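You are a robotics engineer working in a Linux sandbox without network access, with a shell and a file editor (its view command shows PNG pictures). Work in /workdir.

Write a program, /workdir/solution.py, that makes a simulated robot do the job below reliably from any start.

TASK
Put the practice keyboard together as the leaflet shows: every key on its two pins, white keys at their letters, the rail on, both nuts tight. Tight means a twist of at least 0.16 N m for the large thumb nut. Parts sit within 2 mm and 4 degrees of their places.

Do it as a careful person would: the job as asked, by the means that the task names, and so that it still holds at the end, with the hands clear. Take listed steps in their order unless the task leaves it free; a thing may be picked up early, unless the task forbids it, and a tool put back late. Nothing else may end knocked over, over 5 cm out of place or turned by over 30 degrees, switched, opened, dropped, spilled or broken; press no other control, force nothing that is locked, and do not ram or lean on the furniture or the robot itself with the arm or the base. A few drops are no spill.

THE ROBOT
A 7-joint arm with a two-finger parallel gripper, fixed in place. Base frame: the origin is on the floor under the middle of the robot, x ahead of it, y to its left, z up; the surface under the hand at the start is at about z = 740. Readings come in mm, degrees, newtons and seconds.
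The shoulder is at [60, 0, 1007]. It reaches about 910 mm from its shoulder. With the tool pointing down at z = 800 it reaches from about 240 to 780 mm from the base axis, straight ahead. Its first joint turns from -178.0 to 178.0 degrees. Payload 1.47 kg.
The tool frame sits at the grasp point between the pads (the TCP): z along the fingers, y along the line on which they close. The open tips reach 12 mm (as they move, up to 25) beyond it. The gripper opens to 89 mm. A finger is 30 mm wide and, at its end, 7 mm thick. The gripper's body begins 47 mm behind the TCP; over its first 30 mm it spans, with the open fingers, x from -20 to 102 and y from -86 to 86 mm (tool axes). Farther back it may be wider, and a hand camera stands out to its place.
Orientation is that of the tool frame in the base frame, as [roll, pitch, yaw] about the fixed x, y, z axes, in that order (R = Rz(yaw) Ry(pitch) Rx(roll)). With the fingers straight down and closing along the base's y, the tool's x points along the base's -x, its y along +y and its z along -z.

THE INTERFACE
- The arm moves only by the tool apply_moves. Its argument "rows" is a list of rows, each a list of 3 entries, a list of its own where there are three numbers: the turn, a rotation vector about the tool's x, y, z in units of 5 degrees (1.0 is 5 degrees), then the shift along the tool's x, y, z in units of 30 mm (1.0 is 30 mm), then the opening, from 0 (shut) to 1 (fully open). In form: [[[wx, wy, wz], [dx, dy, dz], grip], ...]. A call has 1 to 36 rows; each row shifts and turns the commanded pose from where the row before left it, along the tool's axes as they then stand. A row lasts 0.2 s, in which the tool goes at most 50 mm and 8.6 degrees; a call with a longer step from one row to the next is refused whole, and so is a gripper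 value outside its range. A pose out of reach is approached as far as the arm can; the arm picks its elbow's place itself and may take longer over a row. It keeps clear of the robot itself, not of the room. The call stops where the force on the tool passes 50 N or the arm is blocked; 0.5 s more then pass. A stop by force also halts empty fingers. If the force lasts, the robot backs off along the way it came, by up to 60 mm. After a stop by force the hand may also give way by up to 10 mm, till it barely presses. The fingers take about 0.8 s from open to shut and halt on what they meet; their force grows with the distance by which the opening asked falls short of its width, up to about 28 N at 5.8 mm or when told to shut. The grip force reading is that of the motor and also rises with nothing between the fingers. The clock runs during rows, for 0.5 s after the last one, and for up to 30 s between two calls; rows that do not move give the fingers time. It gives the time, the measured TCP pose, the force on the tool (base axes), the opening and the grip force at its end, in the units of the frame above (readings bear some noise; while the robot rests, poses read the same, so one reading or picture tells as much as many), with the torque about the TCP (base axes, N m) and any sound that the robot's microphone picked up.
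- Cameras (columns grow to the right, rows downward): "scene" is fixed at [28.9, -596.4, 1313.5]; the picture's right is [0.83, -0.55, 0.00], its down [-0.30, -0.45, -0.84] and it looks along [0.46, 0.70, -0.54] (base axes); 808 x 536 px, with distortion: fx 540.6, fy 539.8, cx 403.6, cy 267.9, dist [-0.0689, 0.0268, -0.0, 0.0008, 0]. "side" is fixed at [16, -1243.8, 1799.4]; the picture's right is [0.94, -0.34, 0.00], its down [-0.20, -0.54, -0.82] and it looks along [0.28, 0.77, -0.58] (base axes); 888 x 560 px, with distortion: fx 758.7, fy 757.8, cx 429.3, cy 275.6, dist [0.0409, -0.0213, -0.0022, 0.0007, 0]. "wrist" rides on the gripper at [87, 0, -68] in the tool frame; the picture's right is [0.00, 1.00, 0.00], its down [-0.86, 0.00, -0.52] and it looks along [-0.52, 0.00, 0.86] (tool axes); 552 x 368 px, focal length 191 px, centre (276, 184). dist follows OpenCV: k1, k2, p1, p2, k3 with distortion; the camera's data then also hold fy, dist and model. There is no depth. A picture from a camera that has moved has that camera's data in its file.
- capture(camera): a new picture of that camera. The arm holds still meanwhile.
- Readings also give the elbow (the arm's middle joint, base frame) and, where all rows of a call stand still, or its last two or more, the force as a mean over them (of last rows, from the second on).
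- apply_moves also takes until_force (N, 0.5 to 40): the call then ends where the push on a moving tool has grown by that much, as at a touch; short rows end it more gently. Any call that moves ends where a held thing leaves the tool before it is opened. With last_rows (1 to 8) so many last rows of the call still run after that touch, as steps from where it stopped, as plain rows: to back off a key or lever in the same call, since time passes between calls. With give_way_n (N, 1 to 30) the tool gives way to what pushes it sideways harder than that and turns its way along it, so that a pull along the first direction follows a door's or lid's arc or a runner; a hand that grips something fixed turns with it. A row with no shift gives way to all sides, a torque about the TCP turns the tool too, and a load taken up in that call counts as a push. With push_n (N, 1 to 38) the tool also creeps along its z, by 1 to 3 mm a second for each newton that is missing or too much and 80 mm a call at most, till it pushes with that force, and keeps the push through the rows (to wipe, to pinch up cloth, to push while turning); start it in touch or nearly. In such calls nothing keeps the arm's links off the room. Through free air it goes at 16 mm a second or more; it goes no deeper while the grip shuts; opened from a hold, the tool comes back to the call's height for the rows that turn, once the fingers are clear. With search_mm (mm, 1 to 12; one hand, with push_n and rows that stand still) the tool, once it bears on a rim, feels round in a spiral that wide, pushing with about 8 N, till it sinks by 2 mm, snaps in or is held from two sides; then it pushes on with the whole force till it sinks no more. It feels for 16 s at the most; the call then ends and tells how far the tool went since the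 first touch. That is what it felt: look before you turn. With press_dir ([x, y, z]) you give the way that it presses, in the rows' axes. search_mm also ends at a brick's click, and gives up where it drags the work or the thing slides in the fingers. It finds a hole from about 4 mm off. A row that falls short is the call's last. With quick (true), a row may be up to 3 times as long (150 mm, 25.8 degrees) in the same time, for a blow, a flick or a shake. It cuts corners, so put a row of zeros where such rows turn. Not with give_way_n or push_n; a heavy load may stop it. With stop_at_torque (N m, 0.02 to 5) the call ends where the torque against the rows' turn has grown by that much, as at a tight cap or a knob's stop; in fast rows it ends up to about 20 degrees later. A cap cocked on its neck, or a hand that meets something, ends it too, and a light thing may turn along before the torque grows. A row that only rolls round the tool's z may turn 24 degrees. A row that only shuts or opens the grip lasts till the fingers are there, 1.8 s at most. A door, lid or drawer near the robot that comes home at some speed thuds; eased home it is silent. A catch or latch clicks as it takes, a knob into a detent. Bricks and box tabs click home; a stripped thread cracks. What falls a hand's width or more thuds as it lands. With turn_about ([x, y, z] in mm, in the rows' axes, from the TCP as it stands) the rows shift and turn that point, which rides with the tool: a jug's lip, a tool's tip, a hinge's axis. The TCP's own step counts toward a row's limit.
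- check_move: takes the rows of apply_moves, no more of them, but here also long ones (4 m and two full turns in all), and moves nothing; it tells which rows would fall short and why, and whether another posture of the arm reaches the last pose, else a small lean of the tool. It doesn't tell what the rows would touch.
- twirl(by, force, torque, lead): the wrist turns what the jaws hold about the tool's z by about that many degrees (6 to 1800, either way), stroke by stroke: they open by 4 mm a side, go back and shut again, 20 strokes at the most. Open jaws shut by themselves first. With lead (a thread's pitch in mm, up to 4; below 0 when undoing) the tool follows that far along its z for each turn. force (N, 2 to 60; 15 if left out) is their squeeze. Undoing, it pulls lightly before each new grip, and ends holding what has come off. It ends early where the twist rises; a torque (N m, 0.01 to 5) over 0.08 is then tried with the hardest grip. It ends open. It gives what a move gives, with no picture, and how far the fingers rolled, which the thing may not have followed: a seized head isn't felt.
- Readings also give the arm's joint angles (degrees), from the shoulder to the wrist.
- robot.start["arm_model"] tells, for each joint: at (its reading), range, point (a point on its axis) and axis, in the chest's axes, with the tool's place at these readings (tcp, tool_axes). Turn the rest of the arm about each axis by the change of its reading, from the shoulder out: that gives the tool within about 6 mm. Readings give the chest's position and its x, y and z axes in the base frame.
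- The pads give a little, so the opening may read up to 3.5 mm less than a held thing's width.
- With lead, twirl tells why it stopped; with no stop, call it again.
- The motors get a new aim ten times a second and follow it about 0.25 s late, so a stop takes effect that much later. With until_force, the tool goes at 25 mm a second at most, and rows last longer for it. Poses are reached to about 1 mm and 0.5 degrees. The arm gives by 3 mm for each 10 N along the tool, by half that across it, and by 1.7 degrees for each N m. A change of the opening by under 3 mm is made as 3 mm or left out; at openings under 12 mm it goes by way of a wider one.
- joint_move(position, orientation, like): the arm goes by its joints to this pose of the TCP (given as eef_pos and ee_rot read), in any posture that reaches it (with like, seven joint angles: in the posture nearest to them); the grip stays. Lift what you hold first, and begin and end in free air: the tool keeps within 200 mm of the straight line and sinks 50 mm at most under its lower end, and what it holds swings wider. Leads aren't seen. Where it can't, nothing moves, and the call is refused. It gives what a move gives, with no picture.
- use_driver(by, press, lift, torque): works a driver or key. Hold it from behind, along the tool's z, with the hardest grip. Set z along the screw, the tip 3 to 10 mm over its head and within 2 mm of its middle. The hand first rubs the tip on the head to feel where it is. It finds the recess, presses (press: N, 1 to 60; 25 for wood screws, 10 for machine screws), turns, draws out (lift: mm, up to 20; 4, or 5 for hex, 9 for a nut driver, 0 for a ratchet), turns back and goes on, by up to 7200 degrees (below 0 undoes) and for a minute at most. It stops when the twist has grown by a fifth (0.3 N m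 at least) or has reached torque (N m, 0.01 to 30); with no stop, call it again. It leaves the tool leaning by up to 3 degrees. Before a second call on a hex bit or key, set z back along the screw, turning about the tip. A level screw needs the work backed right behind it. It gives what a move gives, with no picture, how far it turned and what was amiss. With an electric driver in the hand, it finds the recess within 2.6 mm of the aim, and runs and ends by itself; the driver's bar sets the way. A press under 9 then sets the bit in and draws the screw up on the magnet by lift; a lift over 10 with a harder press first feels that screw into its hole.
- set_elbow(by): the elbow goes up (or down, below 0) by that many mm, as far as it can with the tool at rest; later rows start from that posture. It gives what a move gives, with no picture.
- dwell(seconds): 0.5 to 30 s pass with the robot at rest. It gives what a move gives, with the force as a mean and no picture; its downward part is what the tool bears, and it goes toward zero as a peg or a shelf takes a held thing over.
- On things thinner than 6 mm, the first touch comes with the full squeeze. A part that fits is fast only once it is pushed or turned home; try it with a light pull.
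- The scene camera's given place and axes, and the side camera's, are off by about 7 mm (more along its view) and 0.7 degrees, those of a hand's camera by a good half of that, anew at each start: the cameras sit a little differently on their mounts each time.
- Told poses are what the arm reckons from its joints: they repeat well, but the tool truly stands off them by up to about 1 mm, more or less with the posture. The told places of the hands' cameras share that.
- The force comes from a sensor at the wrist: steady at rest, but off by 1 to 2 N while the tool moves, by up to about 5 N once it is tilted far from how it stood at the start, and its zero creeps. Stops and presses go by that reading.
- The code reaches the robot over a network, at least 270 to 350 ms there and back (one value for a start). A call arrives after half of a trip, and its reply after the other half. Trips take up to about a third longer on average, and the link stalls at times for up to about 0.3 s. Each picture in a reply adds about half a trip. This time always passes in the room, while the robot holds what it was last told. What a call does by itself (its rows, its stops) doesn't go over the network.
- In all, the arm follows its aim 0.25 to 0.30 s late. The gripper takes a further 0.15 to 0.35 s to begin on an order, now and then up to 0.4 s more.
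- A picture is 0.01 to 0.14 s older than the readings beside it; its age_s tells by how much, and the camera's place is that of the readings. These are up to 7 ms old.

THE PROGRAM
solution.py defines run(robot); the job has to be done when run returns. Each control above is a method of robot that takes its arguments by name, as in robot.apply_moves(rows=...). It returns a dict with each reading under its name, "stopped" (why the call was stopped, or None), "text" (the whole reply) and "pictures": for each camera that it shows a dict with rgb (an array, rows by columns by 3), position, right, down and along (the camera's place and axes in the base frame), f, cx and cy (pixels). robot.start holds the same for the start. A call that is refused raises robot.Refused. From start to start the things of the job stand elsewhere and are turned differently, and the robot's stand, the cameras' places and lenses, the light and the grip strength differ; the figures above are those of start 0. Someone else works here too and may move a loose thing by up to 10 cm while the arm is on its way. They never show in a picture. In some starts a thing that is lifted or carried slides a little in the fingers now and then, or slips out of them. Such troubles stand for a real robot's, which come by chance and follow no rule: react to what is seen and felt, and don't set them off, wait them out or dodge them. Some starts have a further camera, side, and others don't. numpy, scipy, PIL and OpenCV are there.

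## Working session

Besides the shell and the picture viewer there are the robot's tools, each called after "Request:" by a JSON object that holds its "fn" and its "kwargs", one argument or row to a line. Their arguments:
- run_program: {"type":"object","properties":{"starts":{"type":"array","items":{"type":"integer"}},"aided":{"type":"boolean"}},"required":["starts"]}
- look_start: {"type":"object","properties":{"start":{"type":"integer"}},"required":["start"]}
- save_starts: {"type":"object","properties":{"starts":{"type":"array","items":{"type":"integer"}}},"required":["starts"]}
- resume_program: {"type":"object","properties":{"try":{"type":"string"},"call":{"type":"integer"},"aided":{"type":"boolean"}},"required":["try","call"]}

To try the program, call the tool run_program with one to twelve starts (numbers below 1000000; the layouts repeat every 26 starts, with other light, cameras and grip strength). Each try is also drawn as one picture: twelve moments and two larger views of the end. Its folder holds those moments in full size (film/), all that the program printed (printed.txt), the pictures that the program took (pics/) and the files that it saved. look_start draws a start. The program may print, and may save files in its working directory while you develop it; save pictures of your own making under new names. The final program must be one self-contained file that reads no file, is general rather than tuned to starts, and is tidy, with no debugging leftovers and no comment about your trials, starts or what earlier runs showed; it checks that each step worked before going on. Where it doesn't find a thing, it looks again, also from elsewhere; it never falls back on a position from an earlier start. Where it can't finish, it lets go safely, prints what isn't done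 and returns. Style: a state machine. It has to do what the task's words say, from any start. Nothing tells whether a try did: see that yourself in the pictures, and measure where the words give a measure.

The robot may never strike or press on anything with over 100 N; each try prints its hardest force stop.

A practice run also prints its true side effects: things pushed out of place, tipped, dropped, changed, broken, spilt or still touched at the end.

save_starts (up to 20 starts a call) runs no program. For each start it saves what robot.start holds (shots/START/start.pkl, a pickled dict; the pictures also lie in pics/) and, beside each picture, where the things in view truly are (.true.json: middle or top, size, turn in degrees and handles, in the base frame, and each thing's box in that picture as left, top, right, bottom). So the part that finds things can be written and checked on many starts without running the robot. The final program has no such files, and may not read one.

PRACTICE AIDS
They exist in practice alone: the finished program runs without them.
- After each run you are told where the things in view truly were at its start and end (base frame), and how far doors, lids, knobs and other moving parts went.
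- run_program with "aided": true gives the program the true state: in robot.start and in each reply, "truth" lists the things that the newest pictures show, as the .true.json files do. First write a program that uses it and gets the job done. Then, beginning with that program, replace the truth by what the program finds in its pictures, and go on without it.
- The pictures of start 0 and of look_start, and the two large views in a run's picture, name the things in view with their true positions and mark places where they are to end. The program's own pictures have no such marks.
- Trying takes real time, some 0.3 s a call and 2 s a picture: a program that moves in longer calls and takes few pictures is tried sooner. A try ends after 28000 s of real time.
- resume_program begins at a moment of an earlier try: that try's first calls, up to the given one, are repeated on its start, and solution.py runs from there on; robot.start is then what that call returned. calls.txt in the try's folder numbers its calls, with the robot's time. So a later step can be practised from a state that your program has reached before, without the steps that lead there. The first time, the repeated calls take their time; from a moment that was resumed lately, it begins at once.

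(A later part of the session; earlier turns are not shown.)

```bash
cd /workdir/dev; cat src/a_geometry.py src/b_models.py
```

```text
"""Puts the practice keyboard together: black keys, white keys, the stop rail and the two thumb nuts.

Everything is found with the wrist camera. Parts are spotted by their colours and then measured by fitting
the edges of a model to the picture. Lengths are in mm and angles in degrees; poses are 4 x 4 matrices.
"""
import math
from collections import Counter
from dataclasses import dataclass, field, replace
from enum import Enum, auto
from functools import cached_property, lru_cache
from itertools import product

import cv2
import numpy as np
from scipy.spatial.transform import Rotation

# ---------------------------------------------------------------------------------------------- geometry

X, Y, Z = np.eye(3)
TABLE_Z = 740.0
FULL_OPENING, TIP, FINGER_HALF = 88.8, 25.4, 15.0


def pose(position=(0, 0, 0), axes=np.eye(3)):
    result = np.eye(4)
    result[:3, :3], result[:3, 3] = axes, position
    return result


def shift(x=0.0, y=0.0, z=0.0):
    return pose((x, y, z))


def turn(axis, degrees):
    return pose(axes=Rotation.from_rotvec(np.multiply(axis, degrees), degrees=True).as_matrix())


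def twist(step):
    """The pose for a shift and a rotation vector, given as six numbers."""
    return pose(step[:3], Rotation.from_rotvec(step[3:], degrees=True).as_matrix())


def between(a, b):
    """The shift and the rotation vector that lead from pose a to pose b, in a's axes."""
    step = inverse(a) @ b
    return np.r_[step[:3, 3], Rotation.from_matrix(step[:3, :3]).as_rotvec(degrees=True)]


def inverse(p):
    return pose(-p[:3, :3].T @ p[:3, 3], p[:3, :3].T)


def place(p, points):
    return np.asarray(points, float) @ p[:3, :3].T + p[:3, 3]


def heading(p):
    return math.degrees(math.atan2(p[1, 0], p[0, 0]))


def wrap(degrees):
    return (degrees + 180) % 360 - 180


def on_table(x, y, degrees=0.0):
    return shift(x, y, TABLE_Z) @ turn(Z, degrees)


def flat(p):
    """The nearest pose that stands level on the table."""
    return on_table(*p[:2, 3], heading(p))


def raised(p, height):
    return shift(z=height) @ p


def grid(xs, ys, zs):
    return np.array([(x, y, z) for x in np.atleast_1d(xs) for y in np.atleast_1d(ys) for z in np.atleast_1d(zs)], float)


def corners(box):
    return grid(*zip(*box))


DOWN = turn(X, 180)


def tips_at(x, y, z, spin=0.0, pitch=0.0, roll=0.0):
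    """A pose of the tool with its fingertips round a point. A pitch above 0 lifts the camera."""
    return shift(x, y, z) @ turn(Z, spin) @ DOWN @ turn(Y, pitch) @ turn(X, roll) @ shift(z=-TIP)


# ------------------------------------------------------------------------------------------------ models
# In the frame and in a key, x runs from the front to the back, y to the left and z up from the underside.
# A key's origin lies under its balance hole. The rail lies along its own x.

RED, GREEN, BLUE = np.eye(3)
GREY = np.ones(3) / 3
ALWAYS, FACING, OUTLINE = 0, 1, -1
TABLE, WOOD, SHADE, IVORY, BLACK, LEAD, MAHOGANY, FELT, BRASS = (1 << bit for bit in range(9))
DARK = BLACK | LEAD | SHADE


@dataclass(eq=False)
class Model:
    """edges: rows of point, tangent, outward normal, the colour in which the inside is brighter, and when it shows.
    patches: groups of points, each with the colours expected there; a search starts from the first point.
    boxes: the solid, each box as its lowest and highest corner. turns: the headings that look different."""
    edges: np.ndarray
    patches: list
    boxes: list
    turns: float = 360.0

    @cached_property
    def core(self):
        """Points along the middle of the boxes."""
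        return np.vstack([grid(np.arange(low[0] + 4, high[0], 8), (low[1] + high[1]) / 2, (low[2] + high[2]) / 2)
                          for low, high in self.boxes])


def line(a, b, outward, colour, count, shows=ALWAYS):
    a, b = np.array(a, float), np.array(b, float)
    points = a + np.outer((np.arange(count) + 0.5) / count, b - a)
    return np.c_[points, np.tile(np.r_[(b - a) / np.linalg.norm(b - a), outward, colour, shows], (count, 1))]


def ring(centre, radius, colour, count=12, shows=ALWAYS):
    angles = (np.arange(count) + 0.5) * 2 * np.pi / count
    outward = np.c_[np.cos(angles), np.sin(angles), np.zeros(count)]
    return np.c_[centre + radius * outward, np.cross(Z, outward), outward, np.tile(np.r_[colour, shows], (count, 1))]


def sides(front, back, half, z, colour, count, middle=0.0, shows=ALWAYS):
    return np.vstack([line((front, middle + s * half, z), (back, middle + s * half, z), s * Y, colour, count, shows)
                      for s in (1, -1)])


def across(x, half, z, outward, colour, count, middle=0.0, shows=ALWAYS):
    return line((x, middle - half, z), (x, middle + half, z), outward * X, colour, count, shows)


def moved(at, edges):
    points, tangents, normals, looks = np.hsplit(edges, [3, 6, 9])
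    return np.c_[place(at, points), tangents @ at[:3, :3].T, normals @ at[:3, :3].T, looks]


@dataclass(frozen=True)
class Seat:
    """Where a key belongs: its balance pin, and its front pin."""
    letter: str
    x: float
    y: float
    front_x: float
    front_y: float


SHARP = "black"
BLACK_SEATS = [Seat(SHARP, 27.5, y, -66.5, y) for y in (61.1, 32.9, -8.39, -35.25, -62.11)]
WHITE_SEATS = [Seat(letter, 11.5, y, -110.5, 70.5 - 23.5 * i)
               for i, (letter, y) in enumerate(zip("CDEFGAB", (75.2, 47.0, 18.8, 5.04, -21.82, -48.68, -75.54)))]
HEAD_OFFSET = {seat.letter: seat.front_y - seat.y for seat in WHITE_SEATS}
LETTER_HUE = dict(C=(-8, 21), D=(26, 12), E=(54, 15), F=(128, 38), G=(191, 22), A=(230, 16), B=(280, 32))
DISC_X = -123.6
KEY_WIDTH, BUTTON_LENGTH = 12.4, 24.0
KEY_REST = 27.5
PIN_TOP = 59.0
CHEEK_TOP = 51.0
STUD_X, STUD_Y, STUD_TOP = -11.6, 96.1, 77.0
RAIL_LENGTH, RAIL_WIDTH, RAIL_HEIGHT = 216.0, 15.0, 14.0
NUT_RADIUS, NUT_HEIGHT, NUT_BORE, NUT_LEAD = 12.4, 12.0, 6.0, 1.0
COLLAR_RADIUS, COLLAR_HEIGHT = 7.5, 3.0
THREAD_LENGTH = STUD_TOP - NUT_BORE - CHEEK_TOP - RAIL_HEIGHT
LEAFLET_HALF, LEAFLET_LEAN = 213.0, 30.0


def frame_model():
    seats = BLACK_SEATS + WHITE_SEATS
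    edges = [ring((s.front_x, s.front_y, 19.06), 6.07, -RED) for s in seats]
    edges += [ring((s.x, s.y, 27.23), 5.05, -GREEN) for s in seats]
    for front, back, z in ((-124.2, -53.1, 17.0), (1.5, 37.1, 25.5)):
        edges += [across(front, 75, z, -1, GREEN, 24), across(back, 75, z, 1, GREEN, 24)]
    edges += [across(135.7, 75, 25.6, 1, GREEN - RED, 24), across(-146.5, 75, 33.2, -1, RED - BLUE, 24, shows=OUTLINE)]
    edges.append(sides(-138, 138, 107.6, CHEEK_TOP, RED - BLUE, 40, shows=OUTLINE))
    for s in (1, -1):
        edges += [across(end * 146.6, 8, CHEEK_TOP, end, RED - BLUE, 6, s * 96, OUTLINE) for end in (1, -1)]
    row = np.linspace(-60, 60, 7)
    patches = [(grid(122, np.roll(row, 4), 27), FELT), (grid(-89, row, 18), WOOD | IVORY | SHADE),
               (grid((-20, 70), row, 10), MAHOGANY | BLACK),
               (grid(np.linspace(-130, 130, 6), 96, CHEEK_TOP), MAHOGANY),
               (grid(np.linspace(-130, 130, 6), -96, CHEEK_TOP), MAHOGANY)]
    boxes = [((-146, 85, 0), (146, 107, 51)), ((-146, -107, 0), (146, -85, 51)),
             ((-146, -85, 0), (-140, 85, 33)), ((138, -85, 0), (146, 85, 33)), ((-140, -85, 0), (138, 85, 8))]
    boxes += [((STUD_X - 3, y - 3, 51), (STUD_X + 3, y + 3, STUD_TOP)) for y in (STUD_Y, -STUD_Y)]
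    return Model(np.vstack(edges), patches, boxes)


def assembly_model(frame, parts):
    """The frame with the parts on it, given as (pose, model) pairs.
    Keys hide its felt, so it is spotted by its cheeks."""
    edges = [frame.edges] + [moved(at, model.edges) for at, model in parts]
    boxes = frame.boxes + [np.sort(place(at, box), axis=0) for at, model in parts for box in model.boxes]
    length = np.roll(np.linspace(-138, 138, 7), 4)
    patches = [(grid(length, s * 96, CHEEK_TOP), MAHOGANY) for s in (1, -1)]
    patches += [(grid(length, (-135, 135), 30), ~MAHOGANY)]
    patches += [(grid(s * np.array([162, 170]), (-96, 96), 40), ~MAHOGANY) for s in (1, -1)]
    return Model(np.vstack(edges), patches, boxes)


def key_ends(letter):
    return (-110, 110) if letter == SHARP else (-145, 126)


def key_model(letter):
    half = KEY_WIDTH / 2
    lead, tail = (76.4, 110) if letter == SHARP else (92.5, 126)
    edges = [sides(17, lead - 4, half, 18, RED, 20), sides(-11, 11, half - 0.1, 26.8, RED, 6),
             ring((0, 0, 26.8), 2.0, -RED), across(lead, 4, 18, -1, BLUE - RED, 8, shows=FACING),
             across(lead, 4, 23, -1, BLUE - RED, 8, shows=OUTLINE)]
    boxes = [((-12, -5.5, 0), (12, 5.5, 26)), ((lead + 1, -5, 0), (tail - 4, 5, 22))]
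    patches = [(np.vstack([(40, 0, 18), grid(np.linspace(22, lead - 7, 5), (-2.5, 2.5), 18)]), WOOD),
               (grid(lead + np.array([4, 15, 26]), (-1.5, 1.5), 23), LEAD)]
    if letter == SHARP:
        edges += [sides(-46, -17, half, 18, RED, 8), across(-50, 3.5, 18, 1, -RED, 8, shows=FACING),
                  across(-50, 3.5, 31, 1, -RED, 8, shows=OUTLINE)]
        boxes += [((-110, -5.5, 0), (tail, 5.5, 17)), ((-108, -4.5, 0), (-51, 4.5, 30))]
        patches += [(grid((-38, -29, -20), (-2, 2), 18), WOOD),
                    (grid((-54, -64, -75), (-1.5, 1.5), 31), DARK),
                    (grid((-86, -95, -104), (-1.5, 1.5), 31), DARK)]
    else:
        head = HEAD_OFFSET[letter]
        edges += [sides(-92, -34, half, 19.5, GREEN, 16), across(-32.4, 4, 19.5, 1, BLUE, 8),
                  sides(-143, -97, 11.3, 19.5, GREEN, 12, head), across(-145.5, 9, 19.5, -1, GREEN, 6, head),
                  ring((DISC_X, head, 19.5), 7.8, -1.5 * GREY)]
        boxes += [((-96, -5.5, 0), (tail, 5.5, 17)), ((-144, head - 10.5, 0), (-96, head + 10.5, 18.5))]
        patches += [(grid(np.linspace(-90, -36, 5), (-2.5, 2.5), 19.5), IVORY),
                    (grid((-141, -136, -108, -101), (head - 3, head + 3), 19.5), IVORY)]
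    return Model(np.vstack(edges), patches, boxes)


def fallen_key_model(letter, side):
    """A key on its side, with its top toward that side of y and the middle of its stick over x."""
    def along(front, back, height, z, colour, count, shows=ALWAYS):
        y = side * (height - 9)
        return line((front, y, z), (back, y, z), np.sign(y) * Y, colour, count, shows)

    def box(front, back, heights, low=0.0, high=KEY_WIDTH - 0.7):
        return np.sort([(front, side * (heights[0] - 9), low), (back, side * (heights[1] - 9), high)], axis=0)

    top = KEY_WIDTH
    front, lead, tail = (-110, 76.4, 110) if letter == SHARP else (-145, 92.5, 126)
    edges = [along(-92, tail - 2, 0, top, RED, 30), along(15, lead - 4, 18, top, RED, 14),
             along(-11, 11, 26.8, top, RED, 8), across(tail, 8, top, 1, RED, 8)]
    edges += [across(end * 12, 3, top, end, RED, 6, side * 13.5) for end in (1, -1)]
    boxes = [box(max(front, -110), tail - 1, (0.5, 17.3)), box(-11.5, 11.5, (17, 26))]
    patches = [(np.vstack([(40, 0, top), grid(np.linspace(-85, tail - 8, 8), (-4, 4), top)]), WOOD),
               (grid((-7, 0, 7), side * np.array([12.5, 14.5]), top), WOOD),
               (grid((front - 16, front - 10, tail + 10, tail + 16), (-4, 4), top / 2), ~WOOD)]
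    if letter == SHARP:
        edges += [along(-106, -15, 18, top, RED, 16), across(front, 8, top, -1, RED, 8)]
        boxes.append(box(-108, -51, (17, 30), 1.5, top - 1.5))
        patches.append((grid(np.linspace(-100, -58, 4), side * np.array([13, 17]), top - 1.5), DARK))
    else:
        head = top / 2 + 11.3 - side * HEAD_OFFSET[letter]
        edges += [along(-90, -35, 19.5, top, GREEN, 10), along(-143, -98, 0, head, RED, 8),
                  along(-143, -98, 19.5, head, GREEN, 8), across(front, 8, head, -1, RED, 8)]
        boxes.append(box(-144, -97, (0.5, 18.5), head - 22.6, head - 0.7))
        patches.append((grid(np.linspace(-138, -102, 4), (-4, 4), head), WOOD))
    return Model(np.vstack(edges), patches, boxes)


def overturned_key_model(letter):
    """A key on its back, with the top of its stick at z = 0."""
    half, (front, tail) = KEY_WIDTH / 2, key_ends(letter)
    neck, head, wide = (front, 0, half) if letter == SHARP else (-96, -HEAD_OFFSET[letter], 11.3)
    edges = [sides(neck + 2, tail - 2, half, 18, RED, 30), sides(front + 2, front + 46, wide, 18, RED, 8, head),
             across(tail, 5, 18, 1, RED, 6), across(front, wide - 1, 18, -1, RED, 6, head),
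             ring((0, 0, 18), 1.8, -RED, 8)]
    patches = [(np.vstack([(40, 0, 18), grid(np.linspace(front + 8, tail - 8, 8), (-2.5, 2.5), 18)]), WOOD),
               (grid((front - 16, front - 10, tail + 10, tail + 16), (-2.5, 2.5), 18), ~WOOD)]
    boxes = [((neck + 1, -5.5, -5), (tail - 1, 5.5, 17)),
             ((front + 1, head + 0.7 - wide, 0), (front + 49, head + wide - 0.7, 17))]
    return Model(np.vstack(edges), patches, boxes)


def rail_model(fallen=False):
    """Where the rail has fallen on its side, its holes look sideways."""
    end = RAIL_LENGTH / 2
    half, top = (RAIL_HEIGHT / 2, RAIL_WIDTH) if fallen else (RAIL_WIDTH / 2, RAIL_HEIGHT)
    edges = [sides(2 - end, end - 2, half, top, RED - BLUE, 30, shows=OUTLINE)]
    edges.append(sides(2 - end, end - 2, half, 0, RED - BLUE, 15, shows=FACING))
    for s in (1, -1):
        edges += [across(s * end, 6, top, s, RED - BLUE, 5, shows=OUTLINE),
                  across(s * end, 6, 0, s, RED - BLUE, 5, shows=FACING)]
        edges += [] if fallen else [ring((s * STUD_Y, 0, top), 3.5, -2 * RED)]
    patches = [(grid((0, -20, 20, -40, 40), (0, -3, 3), top), MAHOGANY)]
    patches += [(grid(s * np.array([60, 75, 88, 104]), (-3, 3), top), MAHOGANY) for s in (1, -1)]
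    patches += [(grid(np.linspace(-95, 95, 8), s * 22, top / 2), ~MAHOGANY) for s in (1, -1)]
    patches += [(grid(s * np.array([118, 124]), (-3, 3), top / 2), ~MAHOGANY) for s in (1, -1)]
    return Model(np.vstack(edges), patches, [((1 - end, 0.6 - half, 0.3), (end - 1, half - 0.6, top - 0.6))], 180.0)


def nut_model(flipped=False):
    """The nut stands on its collar. Where it is flipped, the collar shows on top."""
    top, rim = (0, 0, NUT_HEIGHT), (0, 0, NUT_HEIGHT - COLLAR_HEIGHT * flipped)
    edges = [ring(rim, NUT_RADIUS, RED - BLUE, 28, OUTLINE), ring(rim, NUT_RADIUS, RED, 14, FACING),
             ring(top, 2.95, -RED, 16)]
    if flipped:
        edges += [ring(top, COLLAR_RADIUS, RED, 14, FACING), ring(rim, COLLAR_RADIUS, -RED, 14, FACING)]
    patches = [(ring(rim, 8, RED)[:, :3], BRASS | WOOD),
               (ring((0, 0, NUT_HEIGHT / 2), 22, RED)[:, :3], ~(BRASS | WOOD | SHADE))]
    return Model(np.vstack(edges), patches, [((-8, -8, 0.5), (8, 8, rim[2] - 0.5))], 1.0)


def nut_on_edge_model():
    """The nut standing on its rim like a wheel, with its collar toward +y."""
    def arc(y, radius, outward):
        edges = moved(shift(0, y, NUT_RADIUS) @ turn(X, 90), ring((0, 0, 0), radius, RED - BLUE, 32, OUTLINE))
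        edges[:, 6:9] = outward * Y
        return edges[edges[:, 2] > NUT_RADIUS + 0.4 * radius]

    half = NUT_HEIGHT / 2
    edges = [arc(-half, NUT_RADIUS, -1), arc(half, COLLAR_RADIUS, 1)]
    edges += [across(s * NUT_RADIUS, 3.5, NUT_RADIUS, s, RED - BLUE, 4, -1.5) for s in (1, -1)]
    patches = [(grid((0, -4, 4, -8, 8), (-1.5, -3.5, 0.5), 22), BRASS | WOOD | SHADE),
               (grid((-10, 0, 10), (-17, 17), NUT_RADIUS), TABLE), (grid((-22, 22), (-4, 0, 4), NUT_RADIUS), TABLE)]
    return Model(np.vstack(edges), patches, [((-8, 0.5 - half, 0.5), (8, half - COLLAR_HEIGHT - 0.5, 21))])


def leaflet_model():
    """The leaflet leans back on its foot. Its origin is the middle of its lower edge."""
    half, row, up = LEAFLET_HALF, np.roll(np.linspace(-195, 195, 13), 7), turn(Y, LEAFLET_LEAN)[:3, 2]
    edges = [across(0, half - 5, 0, -1, RED, 40)]
    edges += [line(s * half * Y, s * half * Y + 120 * up, s * Y, RED, 10) for s in (1, -1)]
    patches = [(grid(2, row, 5), IVORY), (grid(-12, row, 0), ~IVORY)]
    for s in (1, -1):
        patches += [(grid(2, s * np.array([190, 197, 204]), 5), IVORY),
                    (grid(0, s * np.array([220, 227, 234]), 0), TABLE)]
    return Model(np.vstack(edges), patches, [])


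@dataclass(eq=False)
class Posture:
    """A way in which a part can lie on the table. The model shows it so, and stands off a level pose by base.
    Fingers that close across it, at any of the places along it, meet its width.
    pinches: the ways to take it by what stands out, where something lies close beside it; each as the tool's pose
    on it and the width that the fingers meet there.
    turnings: the ways to bring it nearer upright, each given like a pinch, with the turn that the tool then makes."""
    model: Model
    width: float
    places: tuple = (0,)
    pinches: list = field(default_factory=list)
    turnings: list = field(default_factory=list)
    base: np.ndarray = field(default_factory=pose)


def pinches_at(places, spin=0):
    """For each place, given as x, y, the height of the fingertips and the width: the pinch from both ways round."""
    return [[(tips_at(x, y, z, spin + half_turn), width) for half_turn in (0, 180)] for x, y, z, width in places]


def key_postures(letter):
    """A fallen key is taken by the two ends of its button and swung up. A white one rests on its head and its tail.
    A key on its back is rolled till it tips onto its side."""
    front, tail = key_ends(letter)
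    pinches = pinches_at([(x, 0, 21, KEY_WIDTH) for x in (0, 12, -12)])
    pinches += pinches_at([(0, y, 21, BUTTON_LENGTH) for y in (0, 10, -10, 15, -15)], 90)
    if letter == SHARP:
        pinches += pinches_at([(-66, 0, 21, 11.0), (tail, 0, 3, KEY_WIDTH), (front, 0, 3, KEY_WIDTH)])
    else:
        pinches += pinches_at([(tail, 0, 3, KEY_WIDTH), *((x, HEAD_OFFSET[letter], 3, 22.6) for x in (-120, front))])
    postures = [Posture(key_model(letter), KEY_WIDTH, (0, -30, 30, -60, 60), pinches)]
    for side in (1, -1):
        slope = 0.0 if letter == SHARP else (5.1 + side * HEAD_OFFSET[letter]) / 222
        ends = [(x, side * (height / 2 - 9), 3 + (x - 126) * slope, height)
                for x, height in ((tail, 23.0), (front, 31.0 if letter == SHARP else 19.5))]
        swing_up = tips_at(0, side * 25.3, 4.5 - 60 * slope, side * 90, -10), BUTTON_LENGTH, turn(Y, 75)
        postures.append(Posture(fallen_key_model(letter, side), 18.0, (30, -30, 50), pinches_at(ends), [swing_up],
                                shift(z=126 * slope) @ turn(Y, math.degrees(slope))))
    rolls = [(tips_at(20, 0, 11, spin), KEY_WIDTH, turn(X, roll)) for spin in (0, 180) for roll in (50, -50)]
    ends = pinches_at([(x, 0, 3, KEY_WIDTH) for x in (-78, 90, tail)] + [(front, 0, 3, KEY_WIDTH)] * (letter == SHARP))
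    return postures + [Posture(overturned_key_model(letter), KEY_WIDTH, (0, -30, 30, -60, 60), ends, rolls,
                               shift(z=10) @ turn(Y, 2.4))]


def rail_postures():
    """A fallen rail is taken by its upper edge and rolled till it tips onto the next face."""
    rolls = [(tips_at(0, 0, 10.8, spin), RAIL_HEIGHT, turn(X, roll)) for spin in (0, 180) for roll in (55, -55)]
    return [Posture(rail_model(fallen), width, (0, -30, 30, -60, 60),
                    pinches_at([(x, 0, 3, width) for x in (90, -90, 108, -108)]), turnings)
            for fallen, width, turnings in ((False, RAIL_WIDTH, []), (True, RAIL_HEIGHT, rolls))]


def nut_postures():
    """A flipped nut is stood on its rim, and from there it is tipped onto its collar."""
    stand = [(turn(Z, spin) @ tips_at(8.8, 0, 15.4, 0, 63), 2 * NUT_RADIUS, turn(Y, -82)) for spin in range(0, 360, 30)]
    tip = [(tips_at(0, 0, 16, spin), NUT_HEIGHT, turn(X, roll)) for spin, roll in ((0, -42), (180, 42))]
    return [Posture(nut_model(), 2 * NUT_RADIUS), Posture(nut_model(flipped=True), 2 * NUT_RADIUS, turnings=stand),
            Posture(nut_on_edge_model(), NUT_HEIGHT, turnings=tip)]


FRAME, LEAFLET = frame_model(), leaflet_model()
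LEAFLET_BODY = replace(LEAFLET, boxes=[((-2, -LEAFLET_HALF - 1, 0), (165, LEAFLET_HALF + 1, 320))])
RAIL, NUT = "rail", "nut"
UPRIGHT, ON_EDGE = 0, 2
POSTURES = {RAIL: rail_postures(), NUT: nut_postures(),
            **{letter: key_postures(letter) for letter in [SHARP, *HEAD_OFFSET]}}
MODELS = {name: postures[UPRIGHT].model for name, postures in POSTURES.items()}
```

```bash
cd /workdir/dev; cat src/c_view.py
```

```text
# ------------------------------------------------------------------------------------------------ vision

NOMINAL_MOUNT = shift(86.54, 0, -67.8) @ turn(Y, -31.136) @ turn(Z, 90)


def hand_boxes(opening):
    """The fingers, their links and the gripper's body, in the tool's axes."""
    inner, tip = opening / 2, 25.5 - 13 * max(0.0, (opening - 30) / 59) ** 2
    right = [((-14, inner + 0.5, tip - 45), (14, inner + 8, tip)),
             ((-11, inner + 2, tip - 45), (11, inner + 15, tip - 10)),
             ((-14, inner + 3, tip - 60), (14, inner + 21, tip - 36)),
             ((-14, inner + 3, -60), (14, inner + 32, tip - 55)),
             ((-14, inner + 3, -70), (14, inner + 60, tip - 70))]
    left = [((x0, -y1, z0), (x1, -y0, z1)) for (x0, y0, z0), (x1, y1, z1) in right]
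    return right + left + [((-40, -55, -80), (38, 55, -50))]


class View:
    """A picture of the wrist camera, with the pose of the tool and the camera's place on it."""

    def __init__(self, picture, tool, opening, mount):
        self.rgb = picture["rgb"].astype(np.float32)
        self.focal, self.centre = picture["f"], np.array([picture["cx"], picture["cy"]]) - 0.5
        self.tool, self.opening, self.chances = tool, opening, {}
        self.remount(mount)

    def remount(self, mount):
        self.camera = self.tool @ mount
        self.eye = self.camera[:3, 3]
        self.clear = np.zeros(self.rgb.shape[:2], bool)
        self.clear[3:-3, 3:-3] = True
        self.clear &= ~self.silhouette((self.tool, box) for box in hand_boxes(self.opening))

    @cached_property
    def colours(self):
        """For each pixel, the kinds of surface that it may show. The table, the bluest thing, sets the scale."""
        sample = self.rgb[self.clear & (self.rgb.sum(2) > 150)][::7] + 1
        blueness = np.log(sample[:, 2] / sample[:, 0])
        table = np.median(sample[np.abs(blueness - np.percentile(blueness, 95) + 0.06) < 0.1], axis=0)
        red, light, blue = np.log((self.rgb + 4) / (table + 3)).transpose(2, 0, 1)
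        red, blue = red - light, blue - light
        kinds = {TABLE: (abs(red + 0.04) < 0.1) & (blue > -0.09) & (abs(light + 0.3) < 0.7),
                 WOOD: (abs(red - 0.27) < 0.14) & (abs(blue + 0.46) < 0.23) & (light > -0.2),
                 SHADE: (abs(red - 0.3) < 0.16) & (blue < -1.3 * red) & (light <= 0.1),
                 IVORY: (abs(red - 0.11) < 0.1) & (blue > -0.26) & (light > 0.3),
                 BLACK: light < -1.0,
                 LEAD: (abs(red - 0.15) < 0.1) & (blue > -0.3) & (light < 0.25),
                 MAHOGANY: (red > 0.25) & (blue > -1.7 * red) & (light < 0),
                 FELT: (red < -0.22) & (blue < -0.3),
                 BRASS: (abs(red - 0.32) < 0.12) & (blue < -0.65) & (light > -0.5)}
        return sum(mask * kind for kind, mask in kinds.items()).astype(np.int16)

    def chance(self, kinds):
        """For each pixel: 1 where it shows one of these kinds of surface, 0 where not, and 0.5 if it is hidden."""
        if kinds not in self.chances:
            self.chances[kinds] = np.where(self.clear, (self.colours & kinds) != 0, 0.5).astype(np.float32)
        return self.chances[kinds]

    @cached_property
    def table(self):
        """The pixels within the table's outline."""
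        blue = cv2.morphologyEx((self.chance(TABLE) == 1).astype(np.uint8), cv2.MORPH_OPEN, np.ones((7, 7)))
        _, labels, stats, _ = cv2.connectedComponentsWithStats(blue)
        wide = np.argwhere((stats[labels, cv2.CC_STAT_AREA] > 1000) & (blue > 0))[:, ::-1].astype(np.int32)
        return cv2.fillConvexPoly(np.zeros_like(blue), cv2.convexHull(wide), 1) > 0 if len(wide) else blue > 0

    def is_near(self, points):
        """Which points are seen steeply enough to tell much about them."""
        return np.linalg.norm(points[:, :2] - self.eye[:2], axis=1) < 1.7 * (self.eye[2] - points[:, 2])

    def project(self, points):
        local = (points - self.eye) @ self.camera[:3, :3]
        return self.focal * local[..., :2] / np.maximum(local[..., 2:], 1.0) + self.centre

    def on_level(self, pixels, z):
        """The points at height z that show at these pixels."""
        rays = np.c_[(pixels - self.centre) / self.focal, np.ones(len(pixels))] @ self.camera[:3, :3].T
        return self.eye + rays * ((z - self.eye[2]) / np.minimum(rays[:, 2], -1e-3))[:, None]

    def silhouette(self, boxes):
        """The pixels that these boxes cover, each given with its pose."""
        mask = np.zeros(self.rgb.shape[:2], np.uint8)
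        for at, box in boxes:
            cv2.fillConvexPoly(mask, cv2.convexHull(self.project(place(at, corners(box))).round().astype(np.int32)), 1)
        return mask > 0

    def beside(self, solids):
        """The pixels that neither the hand nor these (pose, model) pairs cover."""
        return self.clear & ~self.silhouette((at, box) for at, model in solids for box in model.boxes)

    def lookup(self, image, points):
        """The values of an image that has the picture's size, where these points show."""
        pixels = self.project(points).round().astype(int)
        return image[np.clip(pixels[..., 1], 0, image.shape[0] - 1), np.clip(pixels[..., 0], 0, image.shape[1] - 1)]

    def sees(self, points, solids=()):
        """Which points are in the picture, and hidden neither by the hand nor by the (pose, model) pairs given."""
        seen = self.lookup(self.clear, points)
        for at, model in solids:
            local = place(inverse(at), points)
            rays = place(inverse(at), self.eye) - local
            rays[np.abs(rays) < 1e-9] = 1e-9
            for low, high in model.boxes:
                a, b = (low - local) / rays, (high - local) / rays
                enter, leave = np.minimum(a, b).max(1), np.maximum(a, b).min(1)
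                seen &= (leave <= np.maximum(enter, 0)) | (enter >= 1)
        return seen

    def find_edges(self, at, edges, reach, solids):
        """Looks for the edges across their expected places. Gives which are in view, which were found, where, and
        their normals in the picture."""
        points = place(at, edges[:, :3])
        tangent, outward = edges[:, 3:6] @ at[:3, :3].T, edges[:, 6:9] @ at[:3, :3].T
        facing = np.sign(((self.eye - points) * outward).sum(1))
        seen = self.sees(points, solids) & (edges[:, 12] * facing >= 0)
        pixels = self.project(points)
        along = self.project(points + 0.1 * tangent) - pixels
        along /= np.linalg.norm(along, axis=1, keepdims=True) + 1e-12
        normal = np.c_[-along[:, 1], along[:, 0]]
        normal *= np.sign(((self.project(points + 0.1 * outward) - pixels) * normal).sum(1, keepdims=True))
        steps = np.arange(-reach - 1.5, reach + 1.51, 0.25)
        probes = (pixels[:, None, None] + steps[:, None, None] * normal[:, None, None]
                  + np.array([[-1.0], [0.0], [1.0]]) * along[:, None, None])
        probes = probes.reshape(len(edges), -1, 2).astype(np.float32)
        colours = cv2.remap(self.rgb, probes, None, cv2.INTER_LINEAR).reshape(len(edges), len(steps), 3, 3).mean(2)
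        profile = (colours * edges[:, None, 9:12]).sum(2)
        drop, steps = (profile[:, :-6] + profile[:, 1:-5] - profile[:, 5:-1] - profile[:, 6:]) / 2, steps[3:-3]
        best = np.argmax((drop * np.exp(-0.35 * (steps / reach) ** 2))[:, 1:-1], axis=1) + 1
        before, peak, after = (drop[np.arange(len(edges)), best + i] for i in (-1, 0, 1))
        offset = steps[best] + np.clip((before - after) / np.minimum(before - 2 * peak + after, -1e-6), -2, 2) / 8
        found = seen & (peak > 7) & (np.abs(offset) < reach)
        return seen, found, pixels + offset[:, None] * normal, normal


@dataclass
class Fit:
    """match is the share of the edges in view that lie where they should; lengthwise is that share among those that
    tell the model's place along its x."""
    at: np.ndarray
    mount: np.ndarray
    match: float
    lengthwise: float
    count: int

    @property
    def evidence(self):
        """How many more edges speak for the fit than against it."""
        return self.count * (2 - 1 / max(self.match, 0.01))


def fit(views, model, at, spread, reaches=(4, 2.5, 1.5), solids=(), mount=None, mount_spread=(0,) * 6):
    """Moves a model from its expected pose till its edges lie on those in the views. spread tells how far it may
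    be off along and about its own axes; the same goes for the camera's mount, if that is to be found as well."""
    spread = np.maximum(np.r_[spread, mount_spread], 1e-4)
    change = np.zeros(12)
    for reach in reaches:
        now = at @ twist(change[:6])
        found = [view.find_edges(now, model.edges, reach, [(now, model), *solids]) for view in views]
        for _ in range(4):
            slopes, errors = [], []
            for view, (_, ok, target, normal) in zip(views, found):
                relative = inverse(view.camera) @ at @ twist(change[:6])
                points, normal = model.edges[ok, :3], normal[ok]
                local = place(relative, points)
                ray = local[:, :2] / local[:, 2:]
                errors.append(((view.focal * ray + view.centre - target[ok]) * normal).sum(1))
                slope = np.c_[normal, -(normal * ray).sum(1)] * view.focal / local[:, 2:]
                own = slope @ relative[:3, :3]
                slopes.append(np.c_[own, np.radians(np.cross(points, own)),
                                    -slope, -np.radians(np.cross(local, slope))])
            slopes, errors = np.vstack(slopes), np.concatenate(errors)
            weights = 1 / (1 + (3 * errors / reach) ** 2) / 0.6 ** 2
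            change -= np.linalg.solve(slopes.T @ (slopes * weights[:, None]) + np.diag(spread ** -2),
                                      slopes.T @ (weights * errors) + change / spread ** 2)
            if mount is not None:
                for view in views:
                    view.remount(mount @ twist(change[6:]))
    seen, good = (np.concatenate([result[i] for result in found]) for i in (0, 1))
    good[good] = np.abs(errors) < 0.8
    ends = seen & np.tile(np.abs(model.edges[:, 6]) > 0.7, len(views))
    return Fit(at @ twist(change[:6]), None if mount is None else mount @ twist(change[6:]),
               good.sum() / max(seen.sum(), 1), good[ends].sum() / max(ends.sum(), 1), good.sum())


def colour_score(view, model, poses, spare=0):
    """How well the colours fit the model at each of these poses, from 0 to 1. The spare worst patches don't count."""
    axes, positions = poses[:, :3, :3].transpose(0, 2, 1), poses[:, None, :3, 3]
    shares = [view.lookup(view.chance(kinds), points @ axes + positions).mean(1) for points, kinds in model.patches]
    shares = np.sort(shares, axis=0)[spare:]
    return (shares.mean(0) + shares[0]) / 2


def search(view, model, base=on_table(0, 0), least=0.66, most=14, headings=None, where=True, lenient=False):
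    """The poses at which the model may lie in the view, best first. base gives its height and tilt, where the
    pixels to try. A lenient search allows for a patch that glare or shadow has spoilt."""
    anchor, spare = place(base, model.patches[0][0][0]), int(lenient and len(model.patches) > 3)
    seeds = view.on_level(np.argwhere((view.chance(model.patches[0][1]) == 1) & where)[:, ::-1], anchor[2])
    seeds = np.unique((seeds[view.is_near(seeds)] * (1, 1, 0) / 3).round(), axis=0) * 3
    found = []
    for angle in np.arange(*(headings or (0, model.turns)), 2.5):
        turned, spots, misses = turn(Z, angle) @ shift(-anchor[0], -anchor[1]) @ base, seeds, np.zeros(len(seeds))
        for points, kinds in model.patches[::-1]:
            probes = place(turned, points[len(points) // 4::len(points) // 2])
            misses += ~view.lookup(view.chance(kinds), probes + spots[:, None]).any(1)
            spots, misses = spots[misses <= spare], misses[misses <= spare]
        found.append(np.tile(turned, (len(spots), 1, 1)))
        found[-1][:, :3, 3] += spots
    poses = np.concatenate(found)
    scores = colour_score(view, model, poses, spare)
    best = []
    while len(best) < most and len(scores) and scores.max() >= least:
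        top = poses[scores.argmax()]
        offsets = np.abs((poses[:, :3, 3] - top[:3, 3]) @ top[:3, :3])
        alike = (offsets < (24, 14, 14)).all(1) & (poses[:, :3, 0] @ top[:3, 0] > 0.95)
        ties = poses[alike & (scores > scores.max() - 0.03)]
        best.append(pose(ties[:, :3, 3].mean(0), Rotation.from_matrix(ties[:, :3, :3]).mean().as_matrix()))
        poses, scores = poses[~alike], scores[~alike]
    return best


def find_frame(view, model, headings=None, solids=(), lenient=False):
    """The frame's pose in a view, or None."""
    fits = []
    for at, x in product(search(view, model, most=3, headings=headings, lenient=lenient), (0, -18, 18, -36, 36)):
        rough = fit([view], model, at @ shift(x), (10, 8, 3, 0.3, 0.3, 4), (9, 5), solids)
        fits.append(fit([view], model, rough.at, (4, 4, 3, 0.3, 0.3, 1), (5, 3, 1.5), solids))
    best = max(fits, key=lambda found: found.match, default=None)
    return flat(best.at) if best and best.match > 0.6 else None


def find_leaflet(view):
    fits = [fit([view], LEAFLET, at, (6, 6, 0, 0, 0, 2), (8, 5, 3, 1.5))
            for at in search(view, LEAFLET, most=3, least=0.8)]
    return next((found.at for found in fits if found.match > 0.65 and found.count > 25), None)


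def find_held(view, model, expected):
    """Fits a part that lies between the fingers. It may have slid or tipped.
    Of two fits as good, the nearer one counts."""
    def merit(found):
        return found.match + found.lengthwise - 0.004 * np.abs(between(expected, found.at)).sum()

    fits = []
    for x, z, pitch in product((0, -8, 8), (0, -5), (0, -5, 5, -12, 12)):
        fits += [fit([view], model, expected @ shift(x, 0, z) @ turn(Y, pitch),
                     (4, 0.5, sink, 0.5, 2, 0.5 * (model.turns > 1)), (8, 6, 4, 2.5, 1.5)) for sink in (0.3, 2)]
        best = max(fits, key=merit)
        if min(best.match, best.lengthwise) > 0.8:
            break
    return best


def find_leaning(view, model, near, solids):
    """Fits a part that may lie partly on something else, near the pose at which it seems to lie."""
    starts = (near @ shift(z=z) @ turn(Y, pitch) for z, pitch in product((0, 8, 18), (0, -7, 7)))
    fits = [fit([view], model, start, (8, 8, 8, 4, 5, 3), (14, 9, 6, 4, 2.5, 1.5), solids) for start in starts]
    return max(fits, key=lambda found: min(found.match, found.lengthwise))


def letter_misfit(view, at, letter, solids=()):
    """How far the hue of the disc on the key at this pose is from that letter's; 1 is still fine. None if hidden."""
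    head = HEAD_OFFSET[letter]
    disc = place(at, np.vstack([ring((DISC_X, head, 19.5), radius, RED, 16)[:, :3] for radius in (3, 4.5, 6)]))
    ivory = place(at, grid((-110, -106, -102), head + np.array([-4, 0, 4]), 19.5))
    disc, ivory = (view.lookup(view.rgb, points[view.sees(points, solids)]) for points in (disc, ivory))
    if len(disc) < 32 or len(ivory) < 5:
        return None
    tint = disc[np.argsort(disc.min(1))[:len(disc) // 3]].mean(0) / (np.median(ivory, axis=0) + 1)
    hue, saturation, _ = cv2.cvtColor(tint.astype(np.float32)[None, None], cv2.COLOR_RGB2HSV)[0, 0]
    return abs(wrap(hue - LETTER_HUE[letter][0])) / LETTER_HUE[letter][1] + 2 * (saturation < 0.1)


def read_letter(view, at, spread, solids):
    """Tries each white key at about this pose.
    Gives the letter that fits by its outline and hue, or None, and the fit."""
    fits = {letter: fit([view], MODELS[letter], at, spread, solids=solids) for letter in HEAD_OFFSET}
    order = sorted(fits, key=lambda letter: -fits[letter].match)
    for letter in order:
        misfit = letter_misfit(view, fits[letter].at, letter, solids)
        if misfit is not None and misfit < 1 and fits[letter].match > fits[order[0]].match - 0.04:
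            return letter, fits[letter]
    return None, fits[order[0]]


@dataclass(eq=False)
class Part:
    """A loose part as last seen. A white key whose letter has not been read has no name. lie picks its posture."""
    name: str
    at: np.ndarray
    lie: int = UPRIGHT
    trust: float = 0.0

    @property
    def posture(self):
        return POSTURES[self.name or "D"][self.lie]

    @property
    def model(self):
        return self.posture.model

    @property
    def solid(self):
        return self.at, self.model

    @property
    def is_raised(self):
        return place(self.at, self.model.core)[:, 2].mean() - self.model.core[:, 2].mean() > TABLE_Z + 6.5

    @property
    def play(self):
        """How far it may be off along and about its axes when it is looked at again."""
        return np.array([4, 4, 0, 0, 0, 3 * (self.model.turns > 1)])

    def lookalikes(self):
        """The part as it is thought to lie, and in the postures that look much the same from afar."""
        if self.name not in (RAIL, NUT):
            return [self]
        return [self] + [Part(self.name, self.at @ turn(Z, spin), lie, self.trust)
                         for lie, posture in enumerate(POSTURES[self.name])
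                         for spin in np.arange(0, posture.model.turns, 180) if spin or lie != self.lie]

    def footprint(self):
        """Points all over the piece of table that it takes up, with a margin."""
        low, high = np.min(self.model.boxes, axis=(0, 1)), np.max(self.model.boxes, axis=(0, 1))
        return place(self.at, grid(np.arange(low[0] - 6, high[0] + 8, 3), np.arange(low[1] - 6, high[1] + 8, 3), 0))

    def is_like(self, other):
        return (self.name, self.lie) == (other.name, other.lie) \
            and np.abs(place(self.at, self.model.core).mean(0) - place(other.at, other.model.core).mean(0)).max() < 6

    def overlaps(self, other):
        return self.sinks_into([other.solid])

    def sinks_into(self, solids):
        core = place(self.at, self.model.core)
        return any((distance_to(solid, core) < max(2, self.posture.width / 2 - 5.5)).mean() > 0.25 for solid in solids)


def distance_to(solid, points):
    at, model = solid
    local = place(inverse(at), points)
    return np.min([np.linalg.norm(local - np.clip(local, low, high), axis=1) for low, high in model.boxes], axis=0)


def distinct(parts):
    """Of parts that take up the same room, only the most trusted one is real."""
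    kept = []
    for part in sorted(parts, key=lambda p: -p.trust):
        if not any(part.overlaps(other) for other in kept):
            kept.append(part)
    return kept


def find_parts(view, solids, sought, lenient):
    """What may be keys, the rail and nuts on the table, beside the (pose, model) pairs given. The sought kind
    of part is also looked for in the postures in which it may have fallen. Where the search is lenient, edges
    that fit well make up for odd colours."""
    kinds = [(name, UPRIGHT) for name in (SHARP, None, RAIL, NUT)]
    kinds += [(sought, lie) for lie in {RAIL: (), NUT: (ON_EDGE,)}.get(sought, (1, 2))]
    parts, where = [], view.table & view.beside(solids)
    for name, lie in kinds:
        posture = POSTURES[name or "D"][lie]
        for at in search(view, posture.model, on_table(0, 0) @ posture.base, where=where, lenient=lenient):
            part = Part(name, at, lie)
            if name is None:
                part.name, found = read_letter(view, at, part.play, solids)
            else:
                found = fit([view], part.model, at, part.play, solids=solids)
            score = colour_score(view, part.model, found.at[None])[0]
            likely = (score > 0.72 and found.match > 0.45) or (lenient and found.match > 0.8)
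            if likely and view.sees(place(found.at, part.model.core), solids).mean() > 0.4:
                parts.append(Part(part.name, found.at, lie, 2 * score + found.match + 0.3 * bool(part.name)))
    return parts


def guess_raised(views, name, lie):
    """Where a part in this posture may lie on top of something, best first, each with the views that show it.
    What one view suggests is moved along its line of sight and tipped, till the colours fit in the others as well."""
    posture, guesses = POSTURES[name][lie], []
    tips = np.array([shift(x) @ turn(Y, pitch) for x, pitch in product((0, -8, 8), (0, -6, 6, -12, 12, -18, 18))])
    for view, height in product(views, (18, 52)):
        base = raised(on_table(0, 0), height) @ posture.base
        for at in search(view, posture.model, base, 0.7, 30, where=view.table):
            ray, core = (view.eye - at[:3, 3]) / (view.eye[2] - at[2, 3]), place(at, posture.model.core)
            poses = np.vstack([shift(*(z * ray)) @ at @ tips for z in range(-18, 19, 6)])
            showing = [other for other in views if (other.sees(core) & other.is_near(core)).mean() > 0.6]
            if len(showing) > 1:
                scores = np.mean([colour_score(other, posture.model, poses) for other in showing], axis=0)
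                guesses.append((Part(name, poses[scores.argmax()], lie, scores.max()), showing))
    return sorted(guesses, key=lambda guess: -guess[0].trust)


def find_raised(views, name, solids):
    """The keys or rails of this name that lie on top of something, or on their backs."""
    parts = []
    for lie in range(len(POSTURES[name])):
        tried = []
        for guess, showing in guess_raised(views, name, lie):
            if len(tried) == 4 or not guess.is_raised or guess.sinks_into(solids) or any(map(guess.is_like, tried)):
                continue
            tried.append(guess)
            found = fit(showing, guess.model, guess.at, (8, 8, 8, 6, 5, 3), (7, 5, 3, 2, 1.5), solids)
            part = Part(name, found.at, lie, 2.5 + found.match)
            misread = name in HEAD_OFFSET and lie == UPRIGHT \
                and any((letter_misfit(view, part.at, name) or 0) > 1 for view in showing)
            fits = found.match > 0.7 and found.lengthwise > 0.5
            if fits and part.is_raised and not (misread or part.sinks_into(solids)):
                parts.append(part)
    return parts
```

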